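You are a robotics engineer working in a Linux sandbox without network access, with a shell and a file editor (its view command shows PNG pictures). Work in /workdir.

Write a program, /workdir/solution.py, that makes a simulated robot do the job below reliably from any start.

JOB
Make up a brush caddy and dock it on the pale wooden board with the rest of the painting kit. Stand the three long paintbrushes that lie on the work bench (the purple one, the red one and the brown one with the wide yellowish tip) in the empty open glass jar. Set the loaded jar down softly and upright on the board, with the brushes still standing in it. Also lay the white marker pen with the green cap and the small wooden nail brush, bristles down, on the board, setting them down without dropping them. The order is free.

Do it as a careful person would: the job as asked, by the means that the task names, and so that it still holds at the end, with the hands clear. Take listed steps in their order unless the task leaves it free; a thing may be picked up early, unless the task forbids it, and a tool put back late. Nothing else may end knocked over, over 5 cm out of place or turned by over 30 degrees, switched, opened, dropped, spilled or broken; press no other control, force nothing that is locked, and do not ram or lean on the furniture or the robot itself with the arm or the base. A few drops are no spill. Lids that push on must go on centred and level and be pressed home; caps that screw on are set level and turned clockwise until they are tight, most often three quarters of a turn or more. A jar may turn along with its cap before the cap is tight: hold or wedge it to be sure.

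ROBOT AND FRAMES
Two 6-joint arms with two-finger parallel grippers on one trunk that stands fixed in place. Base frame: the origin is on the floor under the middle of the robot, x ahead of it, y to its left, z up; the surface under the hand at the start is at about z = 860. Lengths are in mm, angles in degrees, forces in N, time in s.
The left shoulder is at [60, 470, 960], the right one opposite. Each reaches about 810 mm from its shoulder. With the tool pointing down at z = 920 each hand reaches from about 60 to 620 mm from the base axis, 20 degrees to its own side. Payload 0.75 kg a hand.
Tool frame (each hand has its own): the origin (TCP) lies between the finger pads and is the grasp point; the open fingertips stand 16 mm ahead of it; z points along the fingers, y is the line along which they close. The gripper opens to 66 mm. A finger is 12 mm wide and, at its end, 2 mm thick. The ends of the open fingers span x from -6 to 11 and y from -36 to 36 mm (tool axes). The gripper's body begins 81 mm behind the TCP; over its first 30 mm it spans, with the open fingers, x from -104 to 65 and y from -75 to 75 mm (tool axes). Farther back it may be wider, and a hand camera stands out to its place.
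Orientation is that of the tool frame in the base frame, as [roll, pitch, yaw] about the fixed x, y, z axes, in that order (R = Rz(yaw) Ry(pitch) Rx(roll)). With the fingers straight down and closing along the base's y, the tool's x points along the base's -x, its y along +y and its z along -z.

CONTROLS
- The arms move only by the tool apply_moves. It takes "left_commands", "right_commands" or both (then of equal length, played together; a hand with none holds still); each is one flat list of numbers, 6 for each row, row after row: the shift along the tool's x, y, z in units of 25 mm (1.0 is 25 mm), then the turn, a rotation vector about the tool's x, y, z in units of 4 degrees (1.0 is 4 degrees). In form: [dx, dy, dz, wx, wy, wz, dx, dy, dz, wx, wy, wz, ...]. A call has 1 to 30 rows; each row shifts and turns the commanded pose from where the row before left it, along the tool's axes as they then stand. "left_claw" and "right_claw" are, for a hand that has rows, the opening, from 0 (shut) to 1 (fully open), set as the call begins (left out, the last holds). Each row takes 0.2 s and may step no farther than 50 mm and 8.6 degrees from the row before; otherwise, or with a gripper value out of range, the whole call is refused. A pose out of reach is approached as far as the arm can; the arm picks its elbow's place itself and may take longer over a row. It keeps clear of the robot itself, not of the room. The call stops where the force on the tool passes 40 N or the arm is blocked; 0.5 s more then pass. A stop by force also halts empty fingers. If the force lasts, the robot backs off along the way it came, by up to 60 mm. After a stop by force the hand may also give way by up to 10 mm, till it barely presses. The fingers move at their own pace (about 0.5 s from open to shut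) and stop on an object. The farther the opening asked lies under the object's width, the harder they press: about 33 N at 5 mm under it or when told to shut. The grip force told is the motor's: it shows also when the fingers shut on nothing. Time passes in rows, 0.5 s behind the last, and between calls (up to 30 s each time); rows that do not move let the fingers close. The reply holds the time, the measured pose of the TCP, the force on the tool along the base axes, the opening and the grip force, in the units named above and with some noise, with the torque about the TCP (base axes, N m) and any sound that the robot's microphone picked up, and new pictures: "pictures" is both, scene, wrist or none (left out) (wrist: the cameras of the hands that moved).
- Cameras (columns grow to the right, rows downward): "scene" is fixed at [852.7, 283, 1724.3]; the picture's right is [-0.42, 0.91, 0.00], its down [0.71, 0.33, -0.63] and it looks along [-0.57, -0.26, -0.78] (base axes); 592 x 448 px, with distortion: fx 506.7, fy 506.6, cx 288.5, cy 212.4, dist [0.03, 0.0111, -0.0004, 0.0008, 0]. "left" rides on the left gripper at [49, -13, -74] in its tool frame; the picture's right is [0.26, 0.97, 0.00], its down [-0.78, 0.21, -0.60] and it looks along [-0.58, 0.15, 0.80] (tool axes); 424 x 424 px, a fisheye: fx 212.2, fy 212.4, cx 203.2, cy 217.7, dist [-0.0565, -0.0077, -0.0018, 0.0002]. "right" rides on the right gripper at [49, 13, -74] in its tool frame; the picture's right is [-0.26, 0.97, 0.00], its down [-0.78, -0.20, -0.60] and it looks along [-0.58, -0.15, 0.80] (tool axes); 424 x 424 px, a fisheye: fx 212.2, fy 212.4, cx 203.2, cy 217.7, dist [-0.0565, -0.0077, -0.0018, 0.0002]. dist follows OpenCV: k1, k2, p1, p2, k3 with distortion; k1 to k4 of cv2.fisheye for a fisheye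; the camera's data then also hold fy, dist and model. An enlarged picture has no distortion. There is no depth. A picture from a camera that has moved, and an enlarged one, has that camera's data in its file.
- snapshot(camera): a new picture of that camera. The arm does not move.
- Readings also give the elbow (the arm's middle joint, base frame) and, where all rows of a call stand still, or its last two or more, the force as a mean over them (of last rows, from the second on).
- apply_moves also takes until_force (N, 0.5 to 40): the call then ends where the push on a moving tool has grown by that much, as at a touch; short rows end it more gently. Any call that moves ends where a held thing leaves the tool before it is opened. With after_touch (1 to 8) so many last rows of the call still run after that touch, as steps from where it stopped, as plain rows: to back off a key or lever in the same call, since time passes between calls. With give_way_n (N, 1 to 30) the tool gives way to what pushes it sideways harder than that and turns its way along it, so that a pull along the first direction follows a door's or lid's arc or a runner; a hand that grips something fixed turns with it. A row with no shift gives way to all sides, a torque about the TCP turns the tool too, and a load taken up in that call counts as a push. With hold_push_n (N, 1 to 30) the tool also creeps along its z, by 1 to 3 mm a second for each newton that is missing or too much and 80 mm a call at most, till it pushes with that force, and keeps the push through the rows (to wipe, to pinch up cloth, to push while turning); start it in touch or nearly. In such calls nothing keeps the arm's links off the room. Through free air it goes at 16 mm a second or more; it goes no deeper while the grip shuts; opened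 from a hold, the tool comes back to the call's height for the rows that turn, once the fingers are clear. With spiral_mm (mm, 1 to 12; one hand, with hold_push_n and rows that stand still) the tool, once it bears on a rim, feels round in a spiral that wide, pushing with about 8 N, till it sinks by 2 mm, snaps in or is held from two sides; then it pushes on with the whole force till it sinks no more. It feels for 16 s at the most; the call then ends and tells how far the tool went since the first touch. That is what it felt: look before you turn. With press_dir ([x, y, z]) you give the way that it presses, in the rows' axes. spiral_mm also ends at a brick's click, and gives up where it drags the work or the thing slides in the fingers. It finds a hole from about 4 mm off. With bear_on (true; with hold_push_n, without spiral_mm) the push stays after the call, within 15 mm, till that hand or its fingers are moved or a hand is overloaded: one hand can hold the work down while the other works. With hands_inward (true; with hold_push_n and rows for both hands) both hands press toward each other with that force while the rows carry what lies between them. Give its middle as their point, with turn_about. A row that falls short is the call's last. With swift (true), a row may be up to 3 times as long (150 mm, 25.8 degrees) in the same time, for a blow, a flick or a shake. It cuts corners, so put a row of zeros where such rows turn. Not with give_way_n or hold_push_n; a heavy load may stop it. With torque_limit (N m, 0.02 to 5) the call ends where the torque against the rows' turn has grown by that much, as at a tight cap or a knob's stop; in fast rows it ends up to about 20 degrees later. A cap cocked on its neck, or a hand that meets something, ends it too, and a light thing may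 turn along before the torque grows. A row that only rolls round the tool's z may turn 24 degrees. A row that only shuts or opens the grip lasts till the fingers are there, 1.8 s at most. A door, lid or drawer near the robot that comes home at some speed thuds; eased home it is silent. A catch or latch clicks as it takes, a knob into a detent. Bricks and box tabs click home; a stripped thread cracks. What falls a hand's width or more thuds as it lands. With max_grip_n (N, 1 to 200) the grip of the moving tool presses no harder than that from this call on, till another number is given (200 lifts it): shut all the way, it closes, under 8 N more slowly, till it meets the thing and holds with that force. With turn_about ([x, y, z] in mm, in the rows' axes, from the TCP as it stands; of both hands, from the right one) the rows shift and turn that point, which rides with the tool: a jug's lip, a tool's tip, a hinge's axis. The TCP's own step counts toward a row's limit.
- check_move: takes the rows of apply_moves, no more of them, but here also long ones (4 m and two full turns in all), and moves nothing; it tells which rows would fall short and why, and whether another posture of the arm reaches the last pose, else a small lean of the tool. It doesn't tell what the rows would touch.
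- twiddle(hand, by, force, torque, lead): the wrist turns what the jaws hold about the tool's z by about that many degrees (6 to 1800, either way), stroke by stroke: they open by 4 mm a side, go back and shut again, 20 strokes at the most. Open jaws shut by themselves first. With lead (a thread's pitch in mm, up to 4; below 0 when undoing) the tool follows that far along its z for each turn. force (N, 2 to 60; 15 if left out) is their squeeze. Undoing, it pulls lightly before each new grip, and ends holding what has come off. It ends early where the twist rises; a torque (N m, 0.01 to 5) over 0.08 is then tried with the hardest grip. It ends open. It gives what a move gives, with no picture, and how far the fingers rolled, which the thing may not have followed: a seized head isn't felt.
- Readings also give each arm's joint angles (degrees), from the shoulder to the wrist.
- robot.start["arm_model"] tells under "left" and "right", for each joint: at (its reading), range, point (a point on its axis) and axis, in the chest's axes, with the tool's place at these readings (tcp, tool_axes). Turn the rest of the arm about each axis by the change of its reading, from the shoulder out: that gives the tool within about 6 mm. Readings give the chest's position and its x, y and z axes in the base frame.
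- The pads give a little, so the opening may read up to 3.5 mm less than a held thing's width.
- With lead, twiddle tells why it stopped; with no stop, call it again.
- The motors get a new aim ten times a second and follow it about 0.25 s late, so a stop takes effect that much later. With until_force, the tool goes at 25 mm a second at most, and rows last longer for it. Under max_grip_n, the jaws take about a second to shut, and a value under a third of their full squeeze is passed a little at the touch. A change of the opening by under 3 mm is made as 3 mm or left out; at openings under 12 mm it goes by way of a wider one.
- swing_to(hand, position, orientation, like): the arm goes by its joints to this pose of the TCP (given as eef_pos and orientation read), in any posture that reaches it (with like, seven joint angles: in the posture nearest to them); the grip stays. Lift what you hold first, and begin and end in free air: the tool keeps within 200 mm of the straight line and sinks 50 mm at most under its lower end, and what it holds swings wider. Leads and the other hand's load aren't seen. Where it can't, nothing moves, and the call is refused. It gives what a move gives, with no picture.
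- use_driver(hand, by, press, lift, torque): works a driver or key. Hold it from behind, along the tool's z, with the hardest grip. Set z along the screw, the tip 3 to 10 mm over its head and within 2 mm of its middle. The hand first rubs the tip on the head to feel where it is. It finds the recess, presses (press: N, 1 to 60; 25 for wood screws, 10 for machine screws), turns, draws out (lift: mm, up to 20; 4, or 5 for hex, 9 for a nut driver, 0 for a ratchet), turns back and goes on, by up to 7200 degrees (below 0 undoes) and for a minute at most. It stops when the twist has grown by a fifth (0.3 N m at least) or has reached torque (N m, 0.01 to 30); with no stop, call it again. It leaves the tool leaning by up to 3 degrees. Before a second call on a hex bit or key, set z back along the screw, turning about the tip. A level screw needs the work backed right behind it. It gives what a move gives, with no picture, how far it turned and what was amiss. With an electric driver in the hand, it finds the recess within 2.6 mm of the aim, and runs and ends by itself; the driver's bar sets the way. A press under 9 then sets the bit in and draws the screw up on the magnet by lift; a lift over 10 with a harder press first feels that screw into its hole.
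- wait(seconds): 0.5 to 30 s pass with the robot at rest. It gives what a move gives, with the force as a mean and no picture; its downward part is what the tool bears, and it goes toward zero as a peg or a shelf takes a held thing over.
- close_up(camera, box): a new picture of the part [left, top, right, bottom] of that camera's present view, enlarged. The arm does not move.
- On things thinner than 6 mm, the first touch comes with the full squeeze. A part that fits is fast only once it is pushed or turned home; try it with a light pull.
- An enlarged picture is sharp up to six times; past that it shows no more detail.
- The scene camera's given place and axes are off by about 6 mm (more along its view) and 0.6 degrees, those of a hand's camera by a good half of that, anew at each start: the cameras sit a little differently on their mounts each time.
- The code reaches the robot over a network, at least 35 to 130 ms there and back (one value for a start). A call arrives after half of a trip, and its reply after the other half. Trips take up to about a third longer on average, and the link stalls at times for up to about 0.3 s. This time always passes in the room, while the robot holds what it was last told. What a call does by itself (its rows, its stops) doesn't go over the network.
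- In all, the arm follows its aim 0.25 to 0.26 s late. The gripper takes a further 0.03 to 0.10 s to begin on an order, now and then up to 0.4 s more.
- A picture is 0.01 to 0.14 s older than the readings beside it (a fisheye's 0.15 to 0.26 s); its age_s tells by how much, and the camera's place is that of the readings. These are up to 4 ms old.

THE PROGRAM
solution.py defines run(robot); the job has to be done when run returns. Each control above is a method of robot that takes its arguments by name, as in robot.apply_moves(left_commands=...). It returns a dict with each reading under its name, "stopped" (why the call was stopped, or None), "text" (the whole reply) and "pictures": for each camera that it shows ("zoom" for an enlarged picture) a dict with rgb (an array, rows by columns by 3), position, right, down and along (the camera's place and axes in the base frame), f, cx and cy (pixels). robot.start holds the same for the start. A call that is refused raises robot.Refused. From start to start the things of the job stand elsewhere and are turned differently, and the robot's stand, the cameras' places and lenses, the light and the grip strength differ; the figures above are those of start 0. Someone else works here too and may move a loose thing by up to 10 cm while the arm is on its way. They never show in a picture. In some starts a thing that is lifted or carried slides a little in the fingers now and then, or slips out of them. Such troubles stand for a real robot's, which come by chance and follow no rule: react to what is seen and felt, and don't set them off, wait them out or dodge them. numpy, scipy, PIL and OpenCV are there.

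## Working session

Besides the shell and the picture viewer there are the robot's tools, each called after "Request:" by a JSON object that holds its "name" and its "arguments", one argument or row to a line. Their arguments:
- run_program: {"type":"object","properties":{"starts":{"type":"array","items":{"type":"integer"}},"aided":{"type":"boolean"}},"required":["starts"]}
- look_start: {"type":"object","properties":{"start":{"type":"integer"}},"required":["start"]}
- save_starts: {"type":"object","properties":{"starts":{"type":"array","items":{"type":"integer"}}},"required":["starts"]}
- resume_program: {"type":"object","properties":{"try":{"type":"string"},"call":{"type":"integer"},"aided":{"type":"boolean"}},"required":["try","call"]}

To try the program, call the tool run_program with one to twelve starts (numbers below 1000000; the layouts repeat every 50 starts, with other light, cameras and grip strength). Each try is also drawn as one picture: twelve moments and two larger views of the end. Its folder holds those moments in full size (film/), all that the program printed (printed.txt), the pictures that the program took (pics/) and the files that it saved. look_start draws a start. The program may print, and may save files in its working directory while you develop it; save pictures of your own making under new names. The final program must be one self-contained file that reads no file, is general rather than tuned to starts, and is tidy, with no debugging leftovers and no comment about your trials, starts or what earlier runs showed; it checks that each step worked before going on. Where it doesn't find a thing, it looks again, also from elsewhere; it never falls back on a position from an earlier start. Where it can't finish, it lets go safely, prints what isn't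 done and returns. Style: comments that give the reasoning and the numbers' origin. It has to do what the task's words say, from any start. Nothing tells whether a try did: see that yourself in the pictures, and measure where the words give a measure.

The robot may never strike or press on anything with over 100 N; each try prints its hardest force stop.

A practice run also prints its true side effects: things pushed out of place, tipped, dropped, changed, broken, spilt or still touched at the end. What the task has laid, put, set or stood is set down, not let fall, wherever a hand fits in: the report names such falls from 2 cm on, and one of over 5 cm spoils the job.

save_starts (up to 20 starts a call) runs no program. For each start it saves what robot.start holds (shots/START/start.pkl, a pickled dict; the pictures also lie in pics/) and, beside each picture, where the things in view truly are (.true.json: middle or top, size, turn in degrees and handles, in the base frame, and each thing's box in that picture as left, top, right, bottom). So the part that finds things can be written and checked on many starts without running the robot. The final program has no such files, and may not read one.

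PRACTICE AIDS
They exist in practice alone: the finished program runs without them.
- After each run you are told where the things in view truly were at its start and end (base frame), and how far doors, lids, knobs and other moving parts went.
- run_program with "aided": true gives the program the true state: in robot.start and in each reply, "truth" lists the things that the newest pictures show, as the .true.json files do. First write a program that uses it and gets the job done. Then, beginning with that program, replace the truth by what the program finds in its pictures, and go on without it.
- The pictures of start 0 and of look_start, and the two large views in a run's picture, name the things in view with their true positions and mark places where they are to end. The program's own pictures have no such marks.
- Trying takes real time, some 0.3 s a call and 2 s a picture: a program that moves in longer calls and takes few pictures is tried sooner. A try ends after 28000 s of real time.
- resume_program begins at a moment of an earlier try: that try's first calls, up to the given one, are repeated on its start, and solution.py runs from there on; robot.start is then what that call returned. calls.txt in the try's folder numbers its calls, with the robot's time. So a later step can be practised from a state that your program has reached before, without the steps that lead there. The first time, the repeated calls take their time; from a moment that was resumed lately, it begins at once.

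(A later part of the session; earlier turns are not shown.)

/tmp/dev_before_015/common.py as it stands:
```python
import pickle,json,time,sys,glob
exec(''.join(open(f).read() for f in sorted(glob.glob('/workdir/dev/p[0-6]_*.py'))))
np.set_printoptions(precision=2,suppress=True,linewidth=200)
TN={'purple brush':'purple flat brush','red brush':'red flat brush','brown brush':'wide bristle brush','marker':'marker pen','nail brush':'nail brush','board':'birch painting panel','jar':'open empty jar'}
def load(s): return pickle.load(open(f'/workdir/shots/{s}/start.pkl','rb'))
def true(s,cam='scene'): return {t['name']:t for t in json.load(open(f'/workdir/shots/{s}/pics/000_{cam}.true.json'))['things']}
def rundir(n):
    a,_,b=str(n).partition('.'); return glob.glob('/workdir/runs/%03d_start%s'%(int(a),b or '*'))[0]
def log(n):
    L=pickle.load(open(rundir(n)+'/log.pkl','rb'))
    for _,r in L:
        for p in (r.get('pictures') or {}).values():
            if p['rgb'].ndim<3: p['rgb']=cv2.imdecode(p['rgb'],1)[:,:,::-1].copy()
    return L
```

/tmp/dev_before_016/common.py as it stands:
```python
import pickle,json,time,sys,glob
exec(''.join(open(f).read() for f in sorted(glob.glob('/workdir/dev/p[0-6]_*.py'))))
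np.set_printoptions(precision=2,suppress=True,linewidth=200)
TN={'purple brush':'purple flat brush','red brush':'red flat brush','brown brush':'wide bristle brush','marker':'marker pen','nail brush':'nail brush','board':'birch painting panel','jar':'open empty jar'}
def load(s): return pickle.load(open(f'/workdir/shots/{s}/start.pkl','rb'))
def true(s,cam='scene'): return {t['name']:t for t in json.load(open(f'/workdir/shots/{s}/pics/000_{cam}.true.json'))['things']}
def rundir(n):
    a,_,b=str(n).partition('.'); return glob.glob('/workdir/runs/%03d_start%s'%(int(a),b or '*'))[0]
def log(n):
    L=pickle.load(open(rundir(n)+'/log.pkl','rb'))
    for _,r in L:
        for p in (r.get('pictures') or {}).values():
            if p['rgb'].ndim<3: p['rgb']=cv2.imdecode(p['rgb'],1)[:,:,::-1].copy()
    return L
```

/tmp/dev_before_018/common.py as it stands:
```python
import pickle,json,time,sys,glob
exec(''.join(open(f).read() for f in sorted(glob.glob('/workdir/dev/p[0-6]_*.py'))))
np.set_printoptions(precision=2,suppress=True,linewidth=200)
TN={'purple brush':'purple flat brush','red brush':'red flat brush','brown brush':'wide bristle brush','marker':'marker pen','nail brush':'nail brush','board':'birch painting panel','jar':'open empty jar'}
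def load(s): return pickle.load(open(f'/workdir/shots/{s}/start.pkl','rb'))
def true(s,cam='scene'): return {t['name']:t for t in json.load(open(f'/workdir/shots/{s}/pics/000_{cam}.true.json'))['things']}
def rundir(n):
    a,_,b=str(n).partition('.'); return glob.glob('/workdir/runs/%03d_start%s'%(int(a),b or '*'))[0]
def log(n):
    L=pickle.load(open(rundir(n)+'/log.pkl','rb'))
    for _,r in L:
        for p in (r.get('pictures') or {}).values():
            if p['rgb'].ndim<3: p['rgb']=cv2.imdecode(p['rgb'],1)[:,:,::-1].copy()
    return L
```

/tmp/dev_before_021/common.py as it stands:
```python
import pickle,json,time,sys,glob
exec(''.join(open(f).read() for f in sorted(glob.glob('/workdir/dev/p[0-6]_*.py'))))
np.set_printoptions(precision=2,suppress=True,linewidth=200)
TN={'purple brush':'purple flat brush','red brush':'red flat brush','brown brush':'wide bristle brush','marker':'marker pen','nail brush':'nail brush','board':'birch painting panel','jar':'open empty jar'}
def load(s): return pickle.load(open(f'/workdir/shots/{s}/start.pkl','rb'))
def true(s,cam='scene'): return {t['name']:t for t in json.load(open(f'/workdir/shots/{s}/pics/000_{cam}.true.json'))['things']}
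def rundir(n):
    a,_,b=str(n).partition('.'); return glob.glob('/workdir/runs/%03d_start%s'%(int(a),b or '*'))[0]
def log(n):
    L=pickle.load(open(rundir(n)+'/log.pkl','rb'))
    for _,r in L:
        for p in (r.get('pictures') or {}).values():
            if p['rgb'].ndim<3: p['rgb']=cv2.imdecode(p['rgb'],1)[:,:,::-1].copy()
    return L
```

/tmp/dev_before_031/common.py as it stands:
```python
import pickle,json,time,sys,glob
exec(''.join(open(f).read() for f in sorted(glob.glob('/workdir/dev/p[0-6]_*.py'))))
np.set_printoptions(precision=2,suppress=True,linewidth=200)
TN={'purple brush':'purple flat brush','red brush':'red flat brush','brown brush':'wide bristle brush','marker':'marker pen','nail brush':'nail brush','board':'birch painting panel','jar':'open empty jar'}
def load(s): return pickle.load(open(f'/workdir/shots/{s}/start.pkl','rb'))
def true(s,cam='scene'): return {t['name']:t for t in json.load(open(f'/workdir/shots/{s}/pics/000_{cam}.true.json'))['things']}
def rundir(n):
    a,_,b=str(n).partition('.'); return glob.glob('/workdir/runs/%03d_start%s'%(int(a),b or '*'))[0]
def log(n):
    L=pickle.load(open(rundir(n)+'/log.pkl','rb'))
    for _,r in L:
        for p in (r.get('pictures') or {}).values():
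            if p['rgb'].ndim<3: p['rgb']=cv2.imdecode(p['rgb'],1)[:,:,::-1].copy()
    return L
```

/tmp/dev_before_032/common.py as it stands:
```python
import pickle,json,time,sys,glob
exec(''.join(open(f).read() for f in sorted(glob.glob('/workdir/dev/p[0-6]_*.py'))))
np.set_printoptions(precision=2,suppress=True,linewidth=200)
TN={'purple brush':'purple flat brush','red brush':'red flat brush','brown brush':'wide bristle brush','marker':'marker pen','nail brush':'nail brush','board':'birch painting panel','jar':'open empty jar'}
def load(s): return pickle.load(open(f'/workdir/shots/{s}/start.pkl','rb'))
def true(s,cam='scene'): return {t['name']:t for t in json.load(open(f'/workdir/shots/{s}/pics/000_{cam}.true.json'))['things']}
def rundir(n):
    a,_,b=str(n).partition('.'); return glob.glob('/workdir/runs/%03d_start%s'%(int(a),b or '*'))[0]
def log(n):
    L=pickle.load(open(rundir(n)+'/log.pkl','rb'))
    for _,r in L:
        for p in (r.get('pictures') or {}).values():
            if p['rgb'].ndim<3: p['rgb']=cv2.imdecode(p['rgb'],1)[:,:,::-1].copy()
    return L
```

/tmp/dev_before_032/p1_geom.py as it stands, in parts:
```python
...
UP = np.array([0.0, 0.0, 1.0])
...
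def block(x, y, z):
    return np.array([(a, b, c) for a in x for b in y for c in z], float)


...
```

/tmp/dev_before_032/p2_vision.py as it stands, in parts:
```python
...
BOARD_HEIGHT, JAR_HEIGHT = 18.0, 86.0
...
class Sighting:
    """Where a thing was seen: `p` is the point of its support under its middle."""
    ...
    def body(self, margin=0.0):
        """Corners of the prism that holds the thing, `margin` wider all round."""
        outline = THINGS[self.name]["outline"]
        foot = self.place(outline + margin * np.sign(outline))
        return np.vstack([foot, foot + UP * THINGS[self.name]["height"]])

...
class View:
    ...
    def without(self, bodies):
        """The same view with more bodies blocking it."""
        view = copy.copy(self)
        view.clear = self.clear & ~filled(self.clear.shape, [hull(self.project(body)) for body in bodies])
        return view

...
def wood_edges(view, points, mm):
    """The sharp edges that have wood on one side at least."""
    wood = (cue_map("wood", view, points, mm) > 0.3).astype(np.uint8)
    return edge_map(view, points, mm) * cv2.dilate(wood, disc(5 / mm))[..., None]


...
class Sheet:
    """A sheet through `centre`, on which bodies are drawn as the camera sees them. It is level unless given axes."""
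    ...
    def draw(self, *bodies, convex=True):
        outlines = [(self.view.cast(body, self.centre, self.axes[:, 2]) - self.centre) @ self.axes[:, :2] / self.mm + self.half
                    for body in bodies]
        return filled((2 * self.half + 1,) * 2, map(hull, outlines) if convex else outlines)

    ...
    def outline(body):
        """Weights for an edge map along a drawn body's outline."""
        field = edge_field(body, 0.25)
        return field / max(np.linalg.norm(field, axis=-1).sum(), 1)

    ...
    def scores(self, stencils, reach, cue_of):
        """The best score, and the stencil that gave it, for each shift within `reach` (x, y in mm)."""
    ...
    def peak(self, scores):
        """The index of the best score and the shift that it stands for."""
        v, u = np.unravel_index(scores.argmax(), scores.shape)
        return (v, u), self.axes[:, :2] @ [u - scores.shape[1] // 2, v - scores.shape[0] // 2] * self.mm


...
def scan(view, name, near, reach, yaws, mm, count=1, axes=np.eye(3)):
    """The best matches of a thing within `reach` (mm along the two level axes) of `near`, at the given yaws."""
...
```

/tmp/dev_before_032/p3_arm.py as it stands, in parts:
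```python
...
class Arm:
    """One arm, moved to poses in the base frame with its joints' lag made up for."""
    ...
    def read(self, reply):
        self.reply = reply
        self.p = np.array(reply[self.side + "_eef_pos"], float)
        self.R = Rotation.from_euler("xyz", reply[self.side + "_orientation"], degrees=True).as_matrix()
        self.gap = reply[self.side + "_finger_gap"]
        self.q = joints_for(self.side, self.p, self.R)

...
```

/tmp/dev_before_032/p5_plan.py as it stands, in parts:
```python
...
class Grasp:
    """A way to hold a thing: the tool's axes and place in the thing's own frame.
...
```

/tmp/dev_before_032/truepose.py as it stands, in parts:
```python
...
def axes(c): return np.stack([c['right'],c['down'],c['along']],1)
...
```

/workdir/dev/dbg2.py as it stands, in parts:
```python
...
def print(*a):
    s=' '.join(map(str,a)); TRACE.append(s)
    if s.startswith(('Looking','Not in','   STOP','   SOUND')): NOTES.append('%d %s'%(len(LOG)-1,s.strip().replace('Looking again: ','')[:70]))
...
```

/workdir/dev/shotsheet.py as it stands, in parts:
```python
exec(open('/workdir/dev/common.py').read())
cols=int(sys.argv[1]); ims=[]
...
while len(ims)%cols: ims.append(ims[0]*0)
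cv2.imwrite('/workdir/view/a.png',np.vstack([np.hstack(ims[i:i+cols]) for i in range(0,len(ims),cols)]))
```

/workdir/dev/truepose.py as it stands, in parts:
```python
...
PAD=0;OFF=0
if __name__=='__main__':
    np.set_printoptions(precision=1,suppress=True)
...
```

Request:
{"name": "run_program", "arguments": {
  "starts": [107,150,63,86,200,213,224,235,256,267,278,289],
  "aided": true
}}

```text
start 107: the program ran to its end; ended at 332 s after 185 calls; force stops 0; side effects: none; picture: runs/032_start107/film.png
truly, at the start (base frame, mm): purple flat brush middle [521.0, 160.0, 865.0], turned 78.0 degrees; open empty jar middle [514.0, -2.0, 903.0], turned 85.0 degrees; red flat brush middle [398.0, 319.0, 865.0], turned 90.0 degrees; wide bristle brush middle [445.0, -138.0, 865.0], turned 169.0 degrees; birch painting panel middle [358.0, 9.0, 869.0], turned 86.0 degrees; marker pen middle [317.0, 269.0, 869.0], turned -101.0 degrees; nail brush middle [412.0, -268.0, 877.0], turned 146.0 degrees
truly, at the end (base frame, mm): purple flat brush middle [403.0, 67.0, 976.0], turned -2.0 degrees; open empty jar middle [382.0, 54.0, 921.0], turned 94.0 degrees; red flat brush middle [403.0, 58.0, 967.0], turned 6.0 degrees; wide bristle brush middle [403.0, 47.0, 972.0], turned 10.0 degrees; birch painting panel middle [358.0, 9.0, 869.0], turned 86.0 degrees; marker pen middle [316.0, 10.0, 887.0], turned 89.0 degrees; nail brush middle [373.0, -34.0, 895.0], turned -51.0 degrees; recipe card middle [380.0, -730.0, 860.0], its own corners [[338.0, -669.0, 860.0], [347.0, -796.0, 860.0], [422.0, -791.0, 860.0], [413.0, -664.0, 860.0]], 100% lying open; pestle middle [407.0, 779.0, 954.0], turned -34.0 degrees; weighing dish middle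 [450.0, 590.0, 875.0], turned -90.0 degrees; mortar middle [436.0, 760.0, 905.0], turned -60.0 degrees; batch stamp middle [530.0, -670.0, 899.0], turned -90.0 degrees; porcelain muller middle [585.0, 610.0, 911.0], turned -90.0 degrees
OK calls 186 cpu 39 inset [10, 6, 10] apart [9, 23, 18] | 115 tip at [ -1. -17.  16.]; 123 the purple brush lies the other way round

start 150: the program ran to its end; ended at 371 s after 218 calls; force stops 0; side effects: none; picture: runs/032_start150/film.png
truly, at the start (base frame, mm): purple flat brush middle [450.0, 325.0, 865.0], turned 97.0 degrees; open empty jar middle [501.0, 111.0, 903.0], turned -76.0 degrees; red flat brush middle [321.0, 403.0, 865.0], turned -155.0 degrees; wide bristle brush middle [465.0, -208.0, 865.0], turned 83.0 degrees; birch painting panel middle [322.0, 36.0, 869.0], turned -10.0 degrees; marker pen middle [365.0, 255.0, 869.0], turned -119.0 degrees; nail brush middle [349.0, -208.0, 877.0], turned 12.0 degrees; batch stamp middle [480.0, -670.0, 899.0], turned -90.0 degrees; recipe card middle [330.0, -730.0, 860.0], its own corners [[288.0, -669.0, 860.0], [297.0, -796.0, 860.0], [372.0, -791.0, 860.0], [363.0, -664.0, 860.0]], 100% lying open; pigment spoon middle [600.0, 275.0, 867.0], turned 5.0 degrees
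truly, at the end (base frame, mm): purple flat brush middle [390.0, 9.0, 973.0], turned -8.0 degrees; open empty jar middle [366.0, 11.0, 921.0], turned -76.0 degrees; red flat brush middle [385.0, 19.0, 968.0], turned -4.0 degrees; wide bristle brush middle [385.0, -1.0, 971.0], turned -7.0 degrees; birch painting panel middle [322.0, 32.0, 869.0], turned -10.0 degrees; marker pen middle [331.0, 77.0, 887.0], turned 168.0 degrees; nail brush middle [275.0, 26.0, 895.0], turned -146.0 degrees; weighing dish middle [400.0, 590.0, 875.0], turned -90.0 degrees; recipe card middle [330.0, -730.0, 860.0], its own corners [[288.0, -669.0, 860.0], [297.0, -796.0, 860.0], [372.0, -791.0, 860.0], [363.0, -664.0, 860.0]], 100% lying open; pestle middle [357.0, 779.0, 954.0], turned -34.0 degrees; mortar middle [386.0, 760.0, 905.0], turned -60.0 degrees; batch stamp middle [480.0, -670.0, 899.0], turned -90.0 degrees; porcelain muller middle [535.0, 610.0, 911.0], turned -90.0 degrees; ink pad middle [380.0, -900.0, 868.0], turned -90.0 degrees
truly, parts that move: right hot plate heat dial turns from 210 (shut) to 0 (open) degrees: 210 at the start, 210 to 210 on the way, 210 at the end
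OK calls 219 cpu 41 inset [7, 3, 9] apart [10, 14, 21] |

start 63: the program ran to its end; ended at 367 s after 217 calls; force stops 0; side effects: none; picture: runs/032_start63/film.png
truly, at the start (base frame, mm): purple flat brush middle [590.0, 203.0, 865.0], turned 5.0 degrees; open empty jar middle [552.0, 59.0, 903.0], turned -39.0 degrees; red flat brush middle [425.0, 397.0, 865.0], turned 155.0 degrees; wide bristle brush middle [495.0, -194.0, 865.0], turned -74.0 degrees; birch painting panel middle [421.0, 34.0, 869.0], turned 94.0 degrees; marker pen middle [308.0, 286.0, 869.0], turned 88.0 degrees; nail brush middle [384.0, -244.0, 877.0], turned 22.0 degrees; pestle middle [407.0, 779.0, 954.0], turned -34.0 degrees; mortar middle [436.0, 760.0, 905.0], turned -60.0 degrees; weighing dish middle [450.0, 590.0, 875.0], turned -90.0 degrees; porcelain muller middle [585.0, 610.0, 911.0], turned -90.0 degrees
truly, at the end (base frame, mm): purple flat brush middle [462.0, -10.0, 978.0], turned -8.0 degrees; open empty jar middle [449.0, -12.0, 921.0], turned -58.0 degrees; red flat brush middle [470.0, -15.0, 967.0], turned -24.0 degrees; wide bristle brush middle [465.0, -27.0, 973.0], turned -10.0 degrees; birch painting panel middle [421.0, 34.0, 869.0], turned 94.0 degrees; marker pen middle [376.0, 30.0, 887.0], turned 90.0 degrees; nail brush middle [430.0, 105.0, 895.0], turned -128.0 degrees; recipe card middle [380.0, -730.0, 860.0], its own corners [[338.0, -669.0, 860.0], [346.0, -796.0, 860.0], [422.0, -791.0, 860.0], [413.0, -664.0, 860.0]], 100% lying open; batch stamp middle [530.0, -670.0, 899.0], turned -90.0 degrees
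truly, parts that move: right hot plate heat dial turns from 210 (shut) to 0 (open) degrees: 210 at the start, 210 to 210 on the way, 210 at the end
BAD ['nail brush'] calls 218 cpu 46 inset [6, -22, 7] apart [6, 30, 30] | ~84 nail brush [-8 -1  0]

start 86: the program ran to its end; ended at 342 s after 199 calls; force stops 0; side effects: none; picture: runs/032_start86/film.png
truly, at the start (base frame, mm): purple flat brush middle [472.0, 332.0, 865.0], turned 69.0 degrees; open empty jar middle [524.0, 123.0, 903.0], turned -38.0 degrees; red flat brush middle [302.0, 365.0, 865.0], turned -88.0 degrees; wide bristle brush middle [402.0, -156.0, 865.0], turned 13.0 degrees; birch painting panel middle [369.0, 53.0, 869.0], turned -102.0 degrees; marker pen middle [361.0, 247.0, 869.0], turned 90.0 degrees; nail brush middle [346.0, -248.0, 877.0], turned -27.0 degrees; recipe card middle [380.0, -730.0, 860.0], its own corners [[338.0, -669.0, 860.0], [347.0, -796.0, 860.0], [422.0, -791.0, 860.0], [413.0, -664.0, 860.0]], 100% lying open; batch stamp middle [530.0, -670.0, 899.0], turned -90.0 degrees
truly, at the end (base frame, mm): purple flat brush middle [415.0, 93.0, 972.0], turned -8.0 degrees; open empty jar middle [392.0, 94.0, 921.0], turned -38.0 degrees; red flat brush middle [411.0, 103.0, 969.0], turned -3.0 degrees; wide bristle brush middle [411.0, 83.0, 973.0], turned 7.0 degrees; birch painting panel middle [364.0, 55.0, 869.0], turned -102.0 degrees; marker pen middle [325.0, 68.0, 887.0], turned 78.0 degrees; nail brush middle [366.0, 16.0, 895.0], turned 116.0 degrees; weighing dish middle [450.0, 590.0, 875.0], turned -90.0 degrees; pestle middle [407.0, 779.0, 954.0], turned -34.0 degrees; mortar middle [436.0, 760.0, 905.0],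 turned -60.0 degrees; batch stamp middle [530.0, -670.0, 899.0], turned -90.0 degrees
truly, parts that move: right hot plate heat dial turns from 210 (shut) to 0 (open) degrees: 210 at the start, 210 to 210 on the way, 210 at the end
OK calls 200 cpu 44 inset [15, 8, 12] apart [3, 18, 12] | ~22 marker pen [-6 79  0]; 22 the marker is not where it was

start 200: the program ran to its end; ended at 373 s after 203 calls; force stops 0; side effects: none; picture: runs/032_start200/film.png
truly, at the start (base frame, mm): purple flat brush middle [450.0, 325.0, 865.0], turned 97.0 degrees; open empty jar middle [501.0, 111.0, 903.0], turned -76.0 degrees; red flat brush middle [321.0, 403.0, 865.0], turned -155.0 degrees; wide bristle brush middle [465.0, -208.0, 865.0], turned 83.0 degrees; birch painting panel middle [322.0, 36.0, 869.0], turned -10.0 degrees; marker pen middle [365.0, 255.0, 869.0], turned -119.0 degrees; nail brush middle [349.0, -208.0, 877.0], turned 12.0 degrees; batch stamp middle [480.0, -670.0, 899.0], turned -90.0 degrees; recipe card middle [330.0, -730.0, 860.0], its own corners [[288.0, -669.0, 860.0], [297.0, -796.0, 860.0], [372.0, -791.0, 860.0], [363.0, -664.0, 860.0]], 100% lying open; pigment spoon middle [600.0, 275.0, 867.0], turned 5.0 degrees; weighing dish middle [400.0, 590.0, 875.0], turned -90.0 degrees; granite grinding slab middle [615.0, 435.0, 870.0], turned -87.0 degrees
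truly, at the end (base frame, mm): purple flat brush middle [387.0, 2.0, 973.0], turned -5.0 degrees; open empty jar middle [363.0, 4.0, 921.0], turned -77.0 degrees; red flat brush middle [383.0, 12.0, 968.0], turned -3.0 degrees; wide bristle brush middle [382.0, -8.0, 972.0], turned -2.0 degrees; birch painting panel middle [322.0, 30.0, 869.0], turned -10.0 degrees; marker pen middle [329.0, 81.0, 887.0], turned 168.0 degrees; nail brush middle [281.0, 27.0, 895.0], turned -147.0 degrees; recipe card middle [330.0, -730.0, 860.0], its own corners [[288.0, -669.0, 860.0], [297.0, -796.0, 860.0], [372.0, -791.0, 860.0], [363.0, -664.0, 860.0]], 100% lying open; weighing dish middle [400.0, 590.0, 875.0], turned -90.0 degrees; pestle middle [357.0, 779.0, 954.0], turned -34.0 degrees; mortar middle [386.0, 760.0, 905.0], turned -60.0 degrees; batch stamp middle [480.0, -670.0, 899.0], turned -90.0 degrees; porcelain muller middle [535.0, 610.0, 911.0], turned -90.0 degrees; ink pad middle [380.0, -900.0, 868.0], turned -90.0 degrees
truly, parts that move: right hot plate heat dial turns from 210 (shut) to 0 (open) degrees: 210 at the start, 210 to 210 on the way, 210 at the end
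OK calls 204 cpu 46 inset [2, 8, 11] apart [11, 25, 17] | ~19 marker pen [-21  22   0]; ~20 marker pen [-32  31   1]; 20 the marker is not where it was

start 213: the program ran to its end; ended at 340 s after 196 calls; force stops 0; side effects: none; picture: runs/032_start213/film.png
truly, at the start (base frame, mm): purple flat brush middle [590.0, 203.0, 865.0], turned 5.0 degrees; open empty jar middle [552.0, 59.0, 903.0], turned -39.0 degrees; red flat brush middle [425.0, 397.0, 865.0], turned 155.0 degrees; wide bristle brush middle [495.0, -194.0, 865.0], turned -74.0 degrees; birch painting panel middle [421.0, 34.0, 869.0], turned 94.0 degrees; marker pen middle [308.0, 286.0, 869.0], turned 88.0 degrees; nail brush middle [384.0, -244.0, 877.0], turned 22.0 degrees
truly, at the end (base frame, mm): purple flat brush middle [467.0, -7.0, 975.0], turned -18.0 degrees; open empty jar middle [443.0, -11.0, 921.0], turned -60.0 degrees; red flat brush middle [463.0, -16.0, 967.0], turned -21.0 degrees; wide bristle brush middle [459.0, -26.0, 970.0], turned -30.0 degrees; birch painting panel middle [416.0, 34.0, 869.0], turned 94.0 degrees; marker pen middle [376.0, 39.0, 887.0], turned 91.0 degrees; nail brush middle [436.0, 75.0, 895.0], turned -127.0 degrees; weighing dish middle [450.0, 590.0, 875.0], turned -90.0 degrees; pestle middle [407.0, 779.0, 954.0], turned -34.0 degrees; mortar middle [436.0, 760.0, 905.0], turned -60.0 degrees; batch stamp middle [530.0, -670.0, 899.0], turned -90.0 degrees; porcelain muller middle [585.0, 610.0, 911.0], turned -90.0 degrees
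truly, parts that move: right hot plate heat dial turns from 210 (shut) to 0 (open) degrees: 210 at the start, 210 to 210 on the way, 210 at the end
OK calls 197 cpu 41 inset [12, 2, 7] apart [13, 24, 14] | 121 tip at [  5. -15.  20.]

start 224: the program ran to its end; ended at 319 s after 187 calls; force stops 0; side effects: none; picture: runs/032_start224/film.png
truly, at the start (base frame, mm): purple flat brush middle [401.0, 180.0, 865.0], turned -76.0 degrees; open empty jar middle [428.0, -32.0, 903.0], turned 152.0 degrees; red flat brush middle [305.0, 198.0, 865.0], turned 83.0 degrees; wide bristle brush middle [349.0, -321.0, 865.0], turned 100.0 degrees; birch painting panel middle [265.0, -89.0, 869.0], turned 2.0 degrees; marker pen middle [218.0, 197.0, 869.0], turned -87.0 degrees; nail brush middle [246.0, -245.0, 877.0], turned -90.0 degrees; red pigment jar middle [582.0, -183.0, 917.0], turned -90.0 degrees; red-stained jar lid middle [547.0, -88.0, 865.0], turned 90.0 degrees; lilac tissue middle [549.0, -303.0, 860.0], its own corners [[527.0, -226.0, 860.0], [476.0, -335.0, 860.0], [571.0, -379.0, 860.0], [622.0, -271.0, 860.0]], 100% lying open; pencil middle [571.0, -242.0, 863.0], turned 157.0 degrees; white tissue middle [547.0, -324.0, 861.0], its own corners [[518.0, -250.0, 861.0], [477.0, -362.0, 860.0], [575.0, -398.0, 860.0], [616.0, -286.0, 862.0]], 100% lying open; violet pigment jar middle [620.0, -108.0, 917.0], turned -90.0 degrees; navy jar lid middle [584.0, 31.0, 865.0], turned -90.0 degrees; ochre pigment jar middle [643.0, -228.0, 918.0], turned -90.0 degrees; pigment spoon middle [550.0, 175.0, 867.0], turned 5.0 degrees
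truly, at the end (base frame, mm): purple flat brush middle [327.0, -107.0, 977.0], turned 0.0 degrees; open empty jar middle [312.0, -110.0, 921.0], turned 152.0 degrees; red flat brush middle [331.0, -101.0, 969.0], turned -1.0 degrees; wide bristle brush middle [333.0, -116.0, 970.0], turned -3.0 degrees; birch painting panel middle [265.0, -89.0, 869.0], turned 2.0 degrees; marker pen middle [264.0, -44.0, 887.0], turned 179.0 degrees; nail brush middle [224.0, -108.0, 895.0], turned 41.0 degrees; pestle middle [307.0, 679.0, 954.0], turned -34.0 degrees; mortar middle [336.0, 660.0, 905.0], turned -60.0 degrees; weighing dish middle [350.0, 490.0, 875.0], turned -90.0 degrees; recipe card middle [280.0, -830.0, 860.0], its own corners [[238.0, -769.0, 860.0], [246.0, -896.0, 860.0], [322.0, -891.0, 860.0], [313.0, -764.0, 860.0]], 100% lying open; porcelain muller middle [485.0, 510.0, 911.0], turned -90.0 degrees; batch stamp middle [430.0, -770.0, 899.0], turned -90.0 degrees
truly, parts that move: right hot plate heat dial turns from 210 (shut) to 0 (open) degrees: 210 at the start, 210 to 210 on the way, 210 at the end
OK calls 188 cpu 39 inset [7, 5, 9] apart [14, 21, 14] | ~128 purple fla [16 44  0]; ~129 purple fla [12 33  0]; 129 the purple brush is not where it was

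start 235: the program ran to its end; ended at 311 s after 181 calls; force stops 0; side effects: none; picture: runs/032_start235/film.png
truly, at the start (base frame, mm): purple flat brush middle [439.0, 334.0, 865.0], turned 100.0 degrees; open empty jar middle [478.0, 48.0, 903.0], turned -124.0 degrees; red flat brush middle [388.0, 358.0, 865.0], turned 92.0 degrees; wide bristle brush middle [440.0, -220.0, 865.0], turned -90.0 degrees; birch painting panel middle [323.0, -76.0, 869.0], turned 81.0 degrees; marker pen middle [269.0, 197.0, 869.0], turned 118.0 degrees; nail brush middle [281.0, -281.0, 877.0], turned 5.0 degrees; red-stained jar lid middle [597.0, -38.0, 865.0], turned 90.0 degrees; red pigment jar middle [632.0, -133.0, 917.0], turned -90.0 degrees
truly, at the end (base frame, mm): purple flat brush middle [370.0, -17.0, 973.0], turned 18.0 degrees; open empty jar middle [351.0, -31.0, 921.0], turned -125.0 degrees; red flat brush middle [360.0, -11.0, 972.0], turned 19.0 degrees; wide bristle brush middle [372.0, -28.0, 970.0], turned 12.0 degrees; birch painting panel middle [319.0, -75.0, 869.0], turned 80.0 degrees; marker pen middle [270.0, -71.0, 887.0], turned -99.0 degrees; nail brush middle [333.0, -119.0, 895.0], turned -60.0 degrees; pestle middle [357.0, 729.0, 954.0], turned -34.0 degrees; weighing dish middle [400.0, 540.0, 875.0], turned -90.0 degrees; mortar middle [386.0, 710.0, 905.0], turned -60.0 degrees; batch stamp middle [480.0, -720.0, 899.0], turned -90.0 degrees; porcelain muller middle [535.0, 560.0, 911.0], turned -90.0 degrees
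OK calls 182 cpu 34 inset [5, 4, 7] apart [22, 30, 16] |

start 256: the program ran to its end; ended at 299 s after 177 calls; force stops 0; side effects: none; picture: runs/032_start256/film.png
truly, at the start (base frame, mm): purple flat brush middle [428.0, 353.0, 865.0], turned 94.0 degrees; open empty jar middle [447.0, 108.0, 903.0], turned -108.0 degrees; red flat brush middle [350.0, 270.0, 865.0], turned -90.0 degrees; wide bristle brush middle [466.0, -112.0, 865.0], turned -63.0 degrees; birch painting panel middle [298.0, 34.0, 869.0], turned -80.0 degrees; marker pen middle [302.0, 226.0, 869.0], turned -101.0 degrees; nail brush middle [326.0, -177.0, 877.0], turned -24.0 degrees; red pigment jar middle [632.0, -83.0, 917.0], turned -90.0 degrees; red-stained jar lid middle [597.0, 12.0, 865.0], turned 90.0 degrees; pigment spoon middle [600.0, 275.0, 867.0], turned 5.0 degrees; navy jar lid middle [634.0, 131.0, 865.0], turned -90.0 degrees; lilac tissue middle [599.0, -203.0, 860.0], its own corners [[577.0, -126.0, 860.0], [526.0, -235.0, 860.0], [621.0, -279.0, 860.0], [672.0, -171.0, 860.0]], 100% lying open; white tissue middle [597.0, -224.0, 861.0], its own corners [[568.0, -150.0, 861.0], [527.0, -262.0, 860.0], [625.0, -298.0, 860.0], [666.0, -186.0, 862.0]], 100% lying open; pencil middle [621.0, -142.0, 863.0], turned 157.0 degrees
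truly, at the end (base frame, mm): purple flat brush middle [338.0, 86.0, 973.0], turned -2.0 degrees; open empty jar middle [314.0, 84.0, 921.0], turned -116.0 degrees; red flat brush middle [332.0, 96.0, 969.0], turned 5.0 degrees; wide bristle brush middle [334.0, 76.0, 973.0], turned 8.0 degrees; birch painting panel middle [301.0, 34.0, 869.0], turned -80.0 degrees; marker pen middle [255.0, 28.0, 887.0], turned 100.0 degrees; nail brush middle [323.0, -3.0, 895.0], turned 140.0 degrees; weighing dish middle [400.0, 590.0, 875.0], turned -90.0 degrees; pestle middle [357.0, 779.0, 954.0], turned -34.0 degrees; recipe card middle [330.0, -730.0, 860.0], its own corners [[288.0, -669.0, 860.0], [296.0, -796.0, 860.0], [372.0, -791.0, 860.0], [363.0, -664.0, 860.0]], 100% lying open; mortar middle [386.0, 760.0, 905.0], turned -60.0 degrees; batch stamp middle [480.0, -670.0, 899.0], turned -90.0 degrees; porcelain muller middle [535.0, 610.0, 911.0], turned -90.0 degrees; ink pad middle [380.0, -900.0, 868.0], turned -90.0 degrees
OK calls 178 cpu 36 inset [9, 6, 9] apart [11, 24, 16] |

start 267: the program ran to its end; ended at 357 s after 199 calls; force stops 0; side effects: none; picture: runs/032_start267/film.png
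truly, at the start (base frame, mm): purple flat brush middle [464.0, 356.0, 865.0], turned -84.0 degrees; open empty jar middle [565.0, 146.0, 903.0], turned 93.0 degrees; red flat brush middle [419.0, 185.0, 865.0], turned -176.0 degrees; wide bristle brush middle [507.0, -86.0, 865.0], turned -95.0 degrees; birch painting panel middle [352.0, 18.0, 869.0], turned -90.0 degrees; marker pen middle [307.0, 322.0, 869.0], turned 103.0 degrees; nail brush middle [375.0, -326.0, 877.0], turned -145.0 degrees
truly, at the end (base frame, mm): purple flat brush middle [395.0, 74.0, 973.0], turned 16.0 degrees; open empty jar middle [373.0, 66.0, 921.0], turned 96.0 degrees; red flat brush middle [387.0, 82.0, 969.0], turned 22.0 degrees; wide bristle brush middle [395.0, 63.0, 971.0], turned 14.0 degrees; birch painting panel middle [353.0, 18.0, 869.0], turned -91.0 degrees; marker pen middle [308.0, 21.0, 887.0], turned 89.0 degrees; nail brush middle [366.0, -18.0, 895.0], turned -51.0 degrees; weighing dish middle [450.0, 590.0, 875.0], turned -90.0 degrees; pestle middle [407.0, 779.0, 954.0], turned -34.0 degrees; mortar middle [436.0, 760.0, 905.0], turned -60.0 degrees; batch stamp middle [530.0, -670.0, 899.0], turned -90.0 degrees; porcelain muller middle [585.0, 610.0, 911.0], turned -90.0 degrees
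truly, parts that move: right hot plate heat dial turns from 210 (shut) to 0 (open) degrees: 210 at the start, 210 to 210 on the way, 210 at the end
OK calls 200 cpu 44 inset [10, 11, 8] apart [10, 22, 14] |

start 278: the program ran to its end; ended at 375 s after 211 calls; force stops 0; side effects: none; picture: runs/032_start278/film.png
truly, at the start (base frame, mm): purple flat brush middle [329.0, 196.0, 865.0], turned 84.0 degrees; open empty jar middle [485.0, 3.0, 903.0], turned 174.0 degrees; red flat brush middle [399.0, 176.0, 865.0], turned 90.0 degrees; wide bristle brush middle [398.0, -298.0, 865.0], turned 106.0 degrees; birch painting panel middle [303.0, -50.0, 869.0], turned -99.0 degrees; marker pen middle [285.0, 218.0, 869.0], turned 89.0 degrees; nail brush middle [282.0, -381.0, 877.0], turned 105.0 degrees; red-stained jar lid middle [597.0, -87.0, 865.0], turned 90.0 degrees; red pigment jar middle [632.0, -183.0, 917.0], turned -90.0 degrees; pigment spoon middle [600.0, 175.0, 867.0], turned 5.0 degrees; navy jar lid middle [634.0, 31.0, 865.0], turned -90.0 degrees
truly, at the end (base frame, mm): purple flat brush middle [354.0, -9.0, 974.0], turned -7.0 degrees; open empty jar middle [330.0, -16.0, 921.0], turned 174.0 degrees; red flat brush middle [351.0, -19.0, 966.0], turned -7.0 degrees; wide bristle brush middle [348.0, -28.0, 972.0], turned -4.0 degrees; birch painting panel middle [299.0, -48.0, 869.0], turned -99.0 degrees; marker pen middle [262.0, -50.0, 888.0], turned -97.0 degrees; nail brush middle [306.0, -87.0, 895.0], turned -56.0 degrees; pestle middle [357.0, 679.0, 954.0], turned -34.0 degrees; mortar middle [386.0, 660.0, 905.0], turned -60.0 degrees; weighing dish middle [400.0, 490.0, 875.0], turned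 -90.0 degrees; porcelain muller middle [535.0, 510.0, 911.0], turned -90.0 degrees
truly, parts that move: right hot plate heat dial turns from 210 (shut) to 0 (open) degrees: 210 at the start, 210 to 210 on the way, 210 at the end
OK calls 212 cpu 60 inset [14, 10, 6] apart [-1, 20, 9] | ~22 marker pen [ 17 -83   0]; 22 the marker is not where it was; 107 the purple brush lies the other way round; ~117 marker pen [-8  0  1]; 119 the fingers did not get the purple brush (opening 0 mm); 171 touch marker foot 875

start 289: the program ran to its end; ended at 345 s after 200 calls; force stops 0; side effects: none; picture: runs/032_start289/film.png
truly, at the start (base frame, mm): purple flat brush middle [453.0, 378.0, 865.0], turned -97.0 degrees; open empty jar middle [539.0, 127.0, 903.0], turned -40.0 degrees; red flat brush middle [354.0, 242.0, 865.0], turned -84.0 degrees; wide bristle brush middle [480.0, -256.0, 865.0], turned 88.0 degrees; birch painting panel middle [309.0, -10.0, 869.0], turned -180.0 degrees; marker pen middle [251.0, 201.0, 869.0], turned 95.0 degrees; nail brush middle [301.0, -199.0, 877.0], turned 179.0 degrees; batch stamp middle [480.0, -670.0, 899.0], turned -90.0 degrees; recipe card middle [330.0, -730.0, 860.0], its own corners [[288.0, -669.0, 860.0], [297.0, -796.0, 860.0], [372.0, -791.0, 860.0], [363.0, -664.0, 860.0]], 100% lying open; pigment spoon middle [600.0, 275.0, 867.0], turned 5.0 degrees; navy jar lid middle [634.0, 131.0, 865.0], turned -90.0 degrees; red-stained jar lid middle [597.0, 13.0, 865.0], turned 90.0 degrees
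truly, at the end (base frame, mm): purple flat brush middle [376.0, -44.0, 973.0], turned -27.0 degrees; open empty jar middle [355.0, -33.0, 921.0], turned -62.0 degrees; red flat brush middle [376.0, -33.0, 968.0], turned -20.0 degrees; wide bristle brush middle [367.0, -52.0, 971.0], turned -31.0 degrees; birch painting panel middle [309.0, -10.0, 869.0], turned -180.0 degrees; marker pen middle [309.0, 33.0, 887.0], turned 0.0 degrees; nail brush middle [273.0, -30.0, 895.0], turned 42.0 degrees; weighing dish middle [400.0, 590.0, 875.0], turned -90.0 degrees; recipe card middle [330.0, -730.0, 860.0], its own corners [[288.0, -669.0, 860.0], [297.0, -796.0, 860.0], [372.0, -791.0, 860.0], [363.0, -664.0, 860.0]], 100% lying open; batch stamp middle [480.0, -670.0, 899.0], turned -90.0 degrees; porcelain muller middle [535.0, 610.0, 911.0], turned -90.0 degrees; ink pad middle [380.0, -900.0, 868.0], turned -90.0 degrees
truly, parts that move: right hot plate heat dial turns from 210 (shut) to 0 (open) degrees: 210 at the start, 210 to 210 on the way, 210 at the end
OK calls 201 cpu 41 inset [12, 4, 8] apart [13, 23, 10] | 28 regrip 16
```

```bash
cd /workdir; cat > /tmp/h0.py <<'E'
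exec(open('/workdir/dev/common.py').read())
H=[]
for d in sorted(glob.glob('/workdir/runs/03[2-9]_start*')):
    n=d.split('/')[-1]; key='%d.%s'%(int(n[:3]),n.split('start')[1]); L=log(key)
    for i,(t,r) in enumerate(L):
        if 'hover' in r and r.get('pictures'):
            H.append(dict(key=key,i=i,r=r,snap=L[i+1][1],zoom=L[i+2][1],**r['hover']))
pickle.dump(H,open('/tmp/H.pkl','wb')); print(len(H))
E
python3 /tmp/h0.py; cat > /tmp/h1.py <<'E'
exec(open('/workdir/dev/common.py').read())
H=pickle.load(open('/tmp/H.pkl','rb')); ims=[]
for n in ('marker','nail brush','jar'):
    for h in [h for h in H if h['held']['name']==n][:9:2]:
        im=h['r']['pictures'][h['side']]['rgb'][:,:,::-1].copy(); cv2.putText(im,h['key'],(3,15),0,.6,(0,255,255)); ims.append(cv2.resize(im,(340,340)))
cv2.imwrite('view/a.png',np.vstack([np.hstack(ims[i:i+5]) for i in (0,5,10)]))
E
python3 /tmp/h1.py
```

```text
42
```

View /workdir/view/a.png

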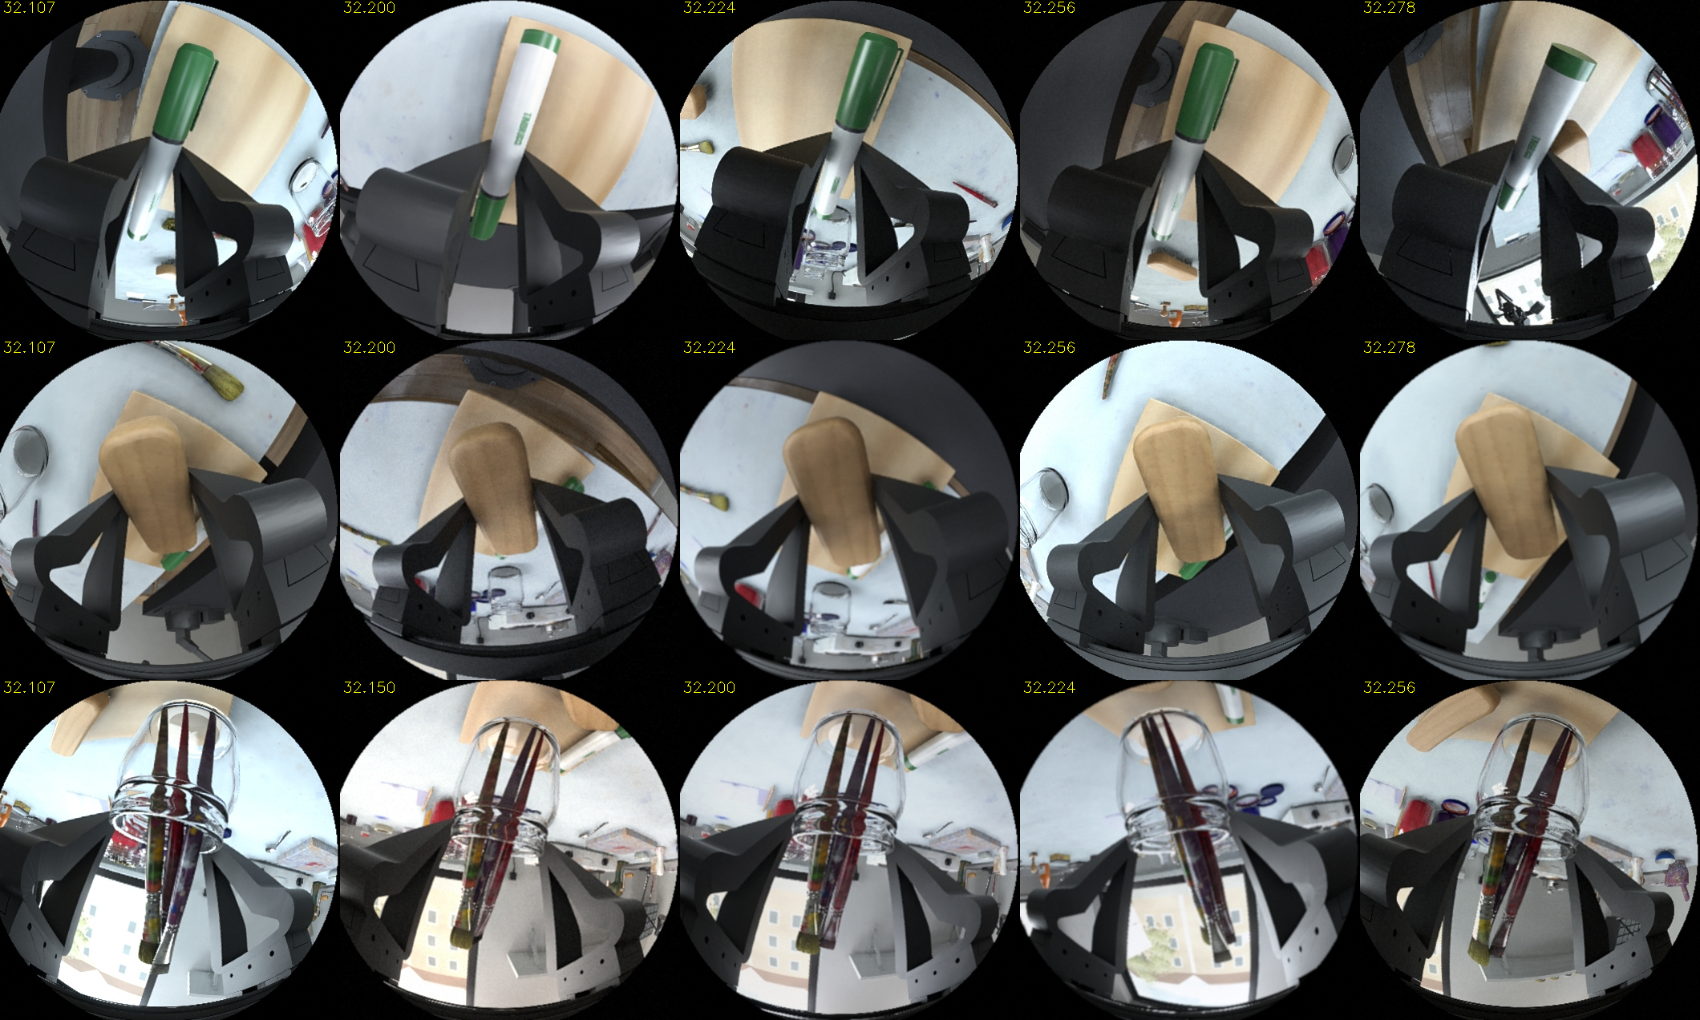

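```bash
cd /workdir; cat > /tmp/h2.py <<'E'
exec(open('/workdir/dev/common.py').read())
H=pickle.load(open('/tmp/H.pkl','rb'))
def setup(h):
    arm=Arm.__new__(Arm); arm.side=h['side']; arm.mount=h['mount']; arm.read(h['r'])
    g=Grasp.__new__(Grasp); vars(g).update(h['held']); arm.held=g
    return arm,g
def edges_fit(view,board,reach,yaws,zs=(0,),mm=1.5):
    best=None
    for dz in zs:
        sheet=Sheet(view,board.p+UP*(BOARD_HEIGHT+dz),150,mm)
        st=[sheet.outline(sheet.draw(Sighting('board',board.p+UP*dz,y).body())) for y in yaws]
        sc,w=sheet.scores(st,reach,lambda pts:wood_edges(view,pts,mm))
        at,sh=sheet.peak(sc)
        f=Sighting('board',board.p+UP*dz+sh,yaws[w[at]],sc[at])
        if best is None or f.score>best.score: best=f
    return best
if __name__=='__main__':
  for n in ('marker','nail brush','jar'):
    for h in [h for h in H if h['held']['name']==n]:
        arm,g=setup(h); board=Sighting('board',*h['seen']['board'])
        Rl=arm.R@g.axes.T; load_p=arm.p-Rl@g.place
        view=arm.view().without([arm.p+(g.load()[:,None]+4*block((-1,1),(-1,1),(-1,1))).reshape(-1,3)@arm.R.T])
        tr=(np.array(h['true'][TN[n]]['centre'])-h['true'][TN['board']]['centre'])[:2]
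        yaws=board.yaw+np.arange(-8,9,2)
        f=scan(view,'board',board.p,30,yaws,1.5)[0]
        e=edges_fit(view,board,30,yaws); e2=edges_fit(view,board,30,yaws,(-12,-8,-4,0,4,8,12))
        print('%-7s %-6s none %s | area %s %.2f | edge %s %.2f | edgez %s %.2f dz %d'%(h['key'],n[:6],((load_p-board.p)[:2]-tr).round(),((load_p-f.p)[:2]-tr).round(),f.score,((load_p-e.p)[:2]-tr).round(),e.score,((load_p-e2.p)[:2]-tr).round(),e2.score,e2.p[2]-860))
E
python3 /tmp/h2.py
```

```text
32.107  marker none [ 1. 16.] | area [-2.  2.] 0.45 | edge [-2.  4.] 0.19 | edgez [-3.  1.] 0.20 dz -4
32.150  marker none [ 1. -2.] | area [-5.  5.] 0.26 | edge [-6.  4.] 0.13 | edgez [-6.  4.] 0.13 dz 0
32.200  marker none [-1. -4.] | area [-4.  8.] 0.31 | edge [-2.  5.] 0.13 | edgez [-2.  2.] 0.14 dz 4
32.213  marker none [ 0. -9.] | area [ 0. -1.] 0.39 | edge [ 0. -1.] 0.12 | edgez [-3. -1.] 0.16 dz -4
32.224  marker none [16.  5.] | area [ 4. -7.] 0.31 | edge [ 4. -7.] 0.14 | edgez [ 4. -6.] 0.15 dz -4
32.235  marker none [ 2. -5.] | area [0. 6.] 0.29 | edge [32. 25.] 0.12 | edgez [27. 25.] 0.13 dz 12
32.256  marker none [1. 4.] | area [-8. -0.] 0.37 | edge [-7.  1.] 0.22 | edgez [-7.  1.] 0.22 dz 0
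32.267  marker none [7. 2.] | area [-3. -1.] 0.32 | edge [-0.  1.] 0.10 | edgez [1. 2.] 0.11 dz 4
32.278  marker none [7. 1.] | area [4. 9.] 0.28 | edge [ 5. 10.] 0.18 | edgez [-5.  6.] 0.19 dz -12
32.289  marker none [-9.  7.] | area [-0.  4.] 0.41 | edge [1. 4.] 0.11 | edgez [1. 4.] 0.11 dz 0
32.63   marker none [-1. -7.] | area [-1.  0.] 0.44 | edge [-1.  2.] 0.12 | edgez [-2.  0.] 0.15 dz -4
32.86   marker none [ -1. -12.] | area [1. 3.] 0.25 | edge [2. 1.] 0.08 | edgez [ 7. -6.] 0.11 dz 8
32.107  nail b none [-1.  5.] | area [ 2. -6.] 0.18 | edge [ 29. -10.] 0.10 | edgez [23. -9.] 0.15 dz 8
32.150  nail b none [13.  0.] | area [3. 6.] 0.20 | edge [3. 3.] 0.16 | edgez [3. 5.] 0.17 dz -4
32.200  nail b none [ 6. -6.] | area [0. 3.] 0.31 | edge [-1.  1.] 0.21 | edgez [-1.  1.] 0.23 dz -4
32.213  nail b none [ -8. -11.] | area [-16.   9.] 0.20 | edge [-31.   7.] 0.08 | edgez [-28.  -3.] 0.11 dz -12
32.224  nail b none [-2.  0.] | area [-2. -4.] 0.26 | edge [-4. -6.] 0.20 | edgez [-4. -4.] 0.20 dz 4
32.235  nail b none [ 3. -2.] | area [-0. -0.] 0.34 | edge [ 1. -0.] 0.14 | edgez [-0. -0.] 0.15 dz -4
32.256  nail b none [8. 7.] | area [ 3. -2.] 0.29 | edge [ 5. -3.] 0.13 | edgez [ 5. -3.] 0.13 dz 0
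32.267  nail b none [3. 6.] | area [0. 0.] 0.33 | edge [2. 0.] 0.16 | edgez [2. 0.] 0.16 dz 0
32.278  nail b none [3. 6.] | area [-2. -1.] 0.21 | edge [ 1. -3.] 0.13 | edgez [ 1. -1.] 0.15 dz 4
32.289  nail b none [-8.  5.] | area [6. 1.] 0.19 | edge [ 6. -1.] 0.19 | edgez [ 4. -1.] 0.21 dz 4
32.63   nail b none [-13. -16.] | area [-19.   7.] 0.22 | edge [-30.   7.] 0.08 | edgez [-30.  -5.] 0.11 dz -12
32.86   nail b none [1. 3.] | area [-5. 12.] 0.39 | edge [-15.  14.] 0.17 | edgez [-5. 11.] 0.29 dz -12
32.107  jar    none [16.  9.] | area [ 22. -12.] 0.14 | edge [ 24. -12.] 0.03 | edgez [ 21. -12.] 0.03 dz -8
32.150  jar    none [ 1. -5.] | area [5. 5.] 0.14 | edge [31. 25.] 0.04 | edgez [-8.  8.] 0.05 dz -12
32.150  jar    none [-2. -7.] | area [-26.   8.] 0.14 | edge [23. 23.] 0.05 | edgez [13. 22.] 0.05 dz -12
32.200  jar    none [-2. -9.] | area [2. 4.] 0.12 | edge [28. 21.] 0.04 | edgez [11. 21.] 0.05 dz -12
32.200  jar    none [-4. -9.] | area [-31.  12.] 0.12 | edge [26. 21.] 0.05 | edgez [20. 17.] 0.05 dz -12
32.213  jar    none [ 1. -5.] | area [11.  6.] 0.12 | edge [13.  6.] 0.04 | edgez [ 4. 10.] 0.05 dz -8
32.224  jar    none [ 0. -1.] | area [ 9. -5.] 0.17 | edge [11. -5.] 0.06 | edgez [0. 1.] 0.07 dz -12
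32.235  jar    none [4. 5.] | area [-0.  3.] 0.11 | edge [-0.  3.] 0.03 | edgez [-8.  2.] 0.03 dz -8
32.256  jar    none [ 6. -2.] | area [-6.  1.] 0.17 | edge [-4.  1.] 0.05 | edgez [-12.  -4.] 0.05 dz -8
32.267  jar    none [15. -4.] | area [0. 1.] 0.16 | edge [17.  2.] 0.03 | edgez [ 6. -2.] 0.03 dz -12
32.267  jar    none [18. -3.] | area [0. 2.] 0.17 | edge [2. 2.] 0.04 | edgez [-1.  0.] 0.04 dz -4
32.278  jar    none [-1.  0.] | area [11.  0.] 0.16 | edge [-16.   8.] 0.04 | edgez [-23.   3.] 0.05 dz -8
32.289  jar    none [-6. 10.] | area [16. -4.] 0.16 | edge [13. 11.] 0.08 | edgez [4. 4.] 0.10 dz -12
32.289  jar    none [9. 9.] | area [28. -2.] 0.12 | edge [31.  9.] 0.08 | edgez [21.  1.] 0.10 dz -12
32.63   jar    none [-1. -8.] | area [8. 6.] 0.21 | edge [11.  6.] 0.10 | edgez [-2. 10.] 0.10 dz -12
32.63   jar    none [ 14. -11.] | area [23.  4.] 0.19 | edge [24.  3.] 0.09 | edgez [12.  7.] 0.10 dz -12
32.86   jar    none [ 1. -5.] | area [12.  5.] 0.16 | edge [-29.  17.] 0.06 | edgez [-27.  14.] 0.06 dz -8
32.86   jar    none [ 5. -4.] | area [15.  9.] 0.17 | edge [-25.  20.] 0.06 | edgez [-25.  17.] 0.06 dz -8
```

```bash
cd /workdir; cat > /tmp/h3.py <<'E'
__name__='x'
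exec(open('/tmp/h2.py').read())
ims=[]
for h in [h for h in H if h['held']['name']=='nail brush']:
    im=h['zoom']['pictures']['zoom']['rgb'][:,:,::-1].copy(); im=cv2.resize(im,(420,318),interpolation=cv2.INTER_AREA); cv2.putText(im,h['key']+' t%d'%h['held']['tilt'],(3,15),0,.6,(0,255,255)); ims.append(im)
cv2.imwrite('view/a.png',np.vstack([np.hstack(ims[i:i+4]) for i in (0,4,8)]))
E
python3 /tmp/h3.py
```

```text
(no output)
```

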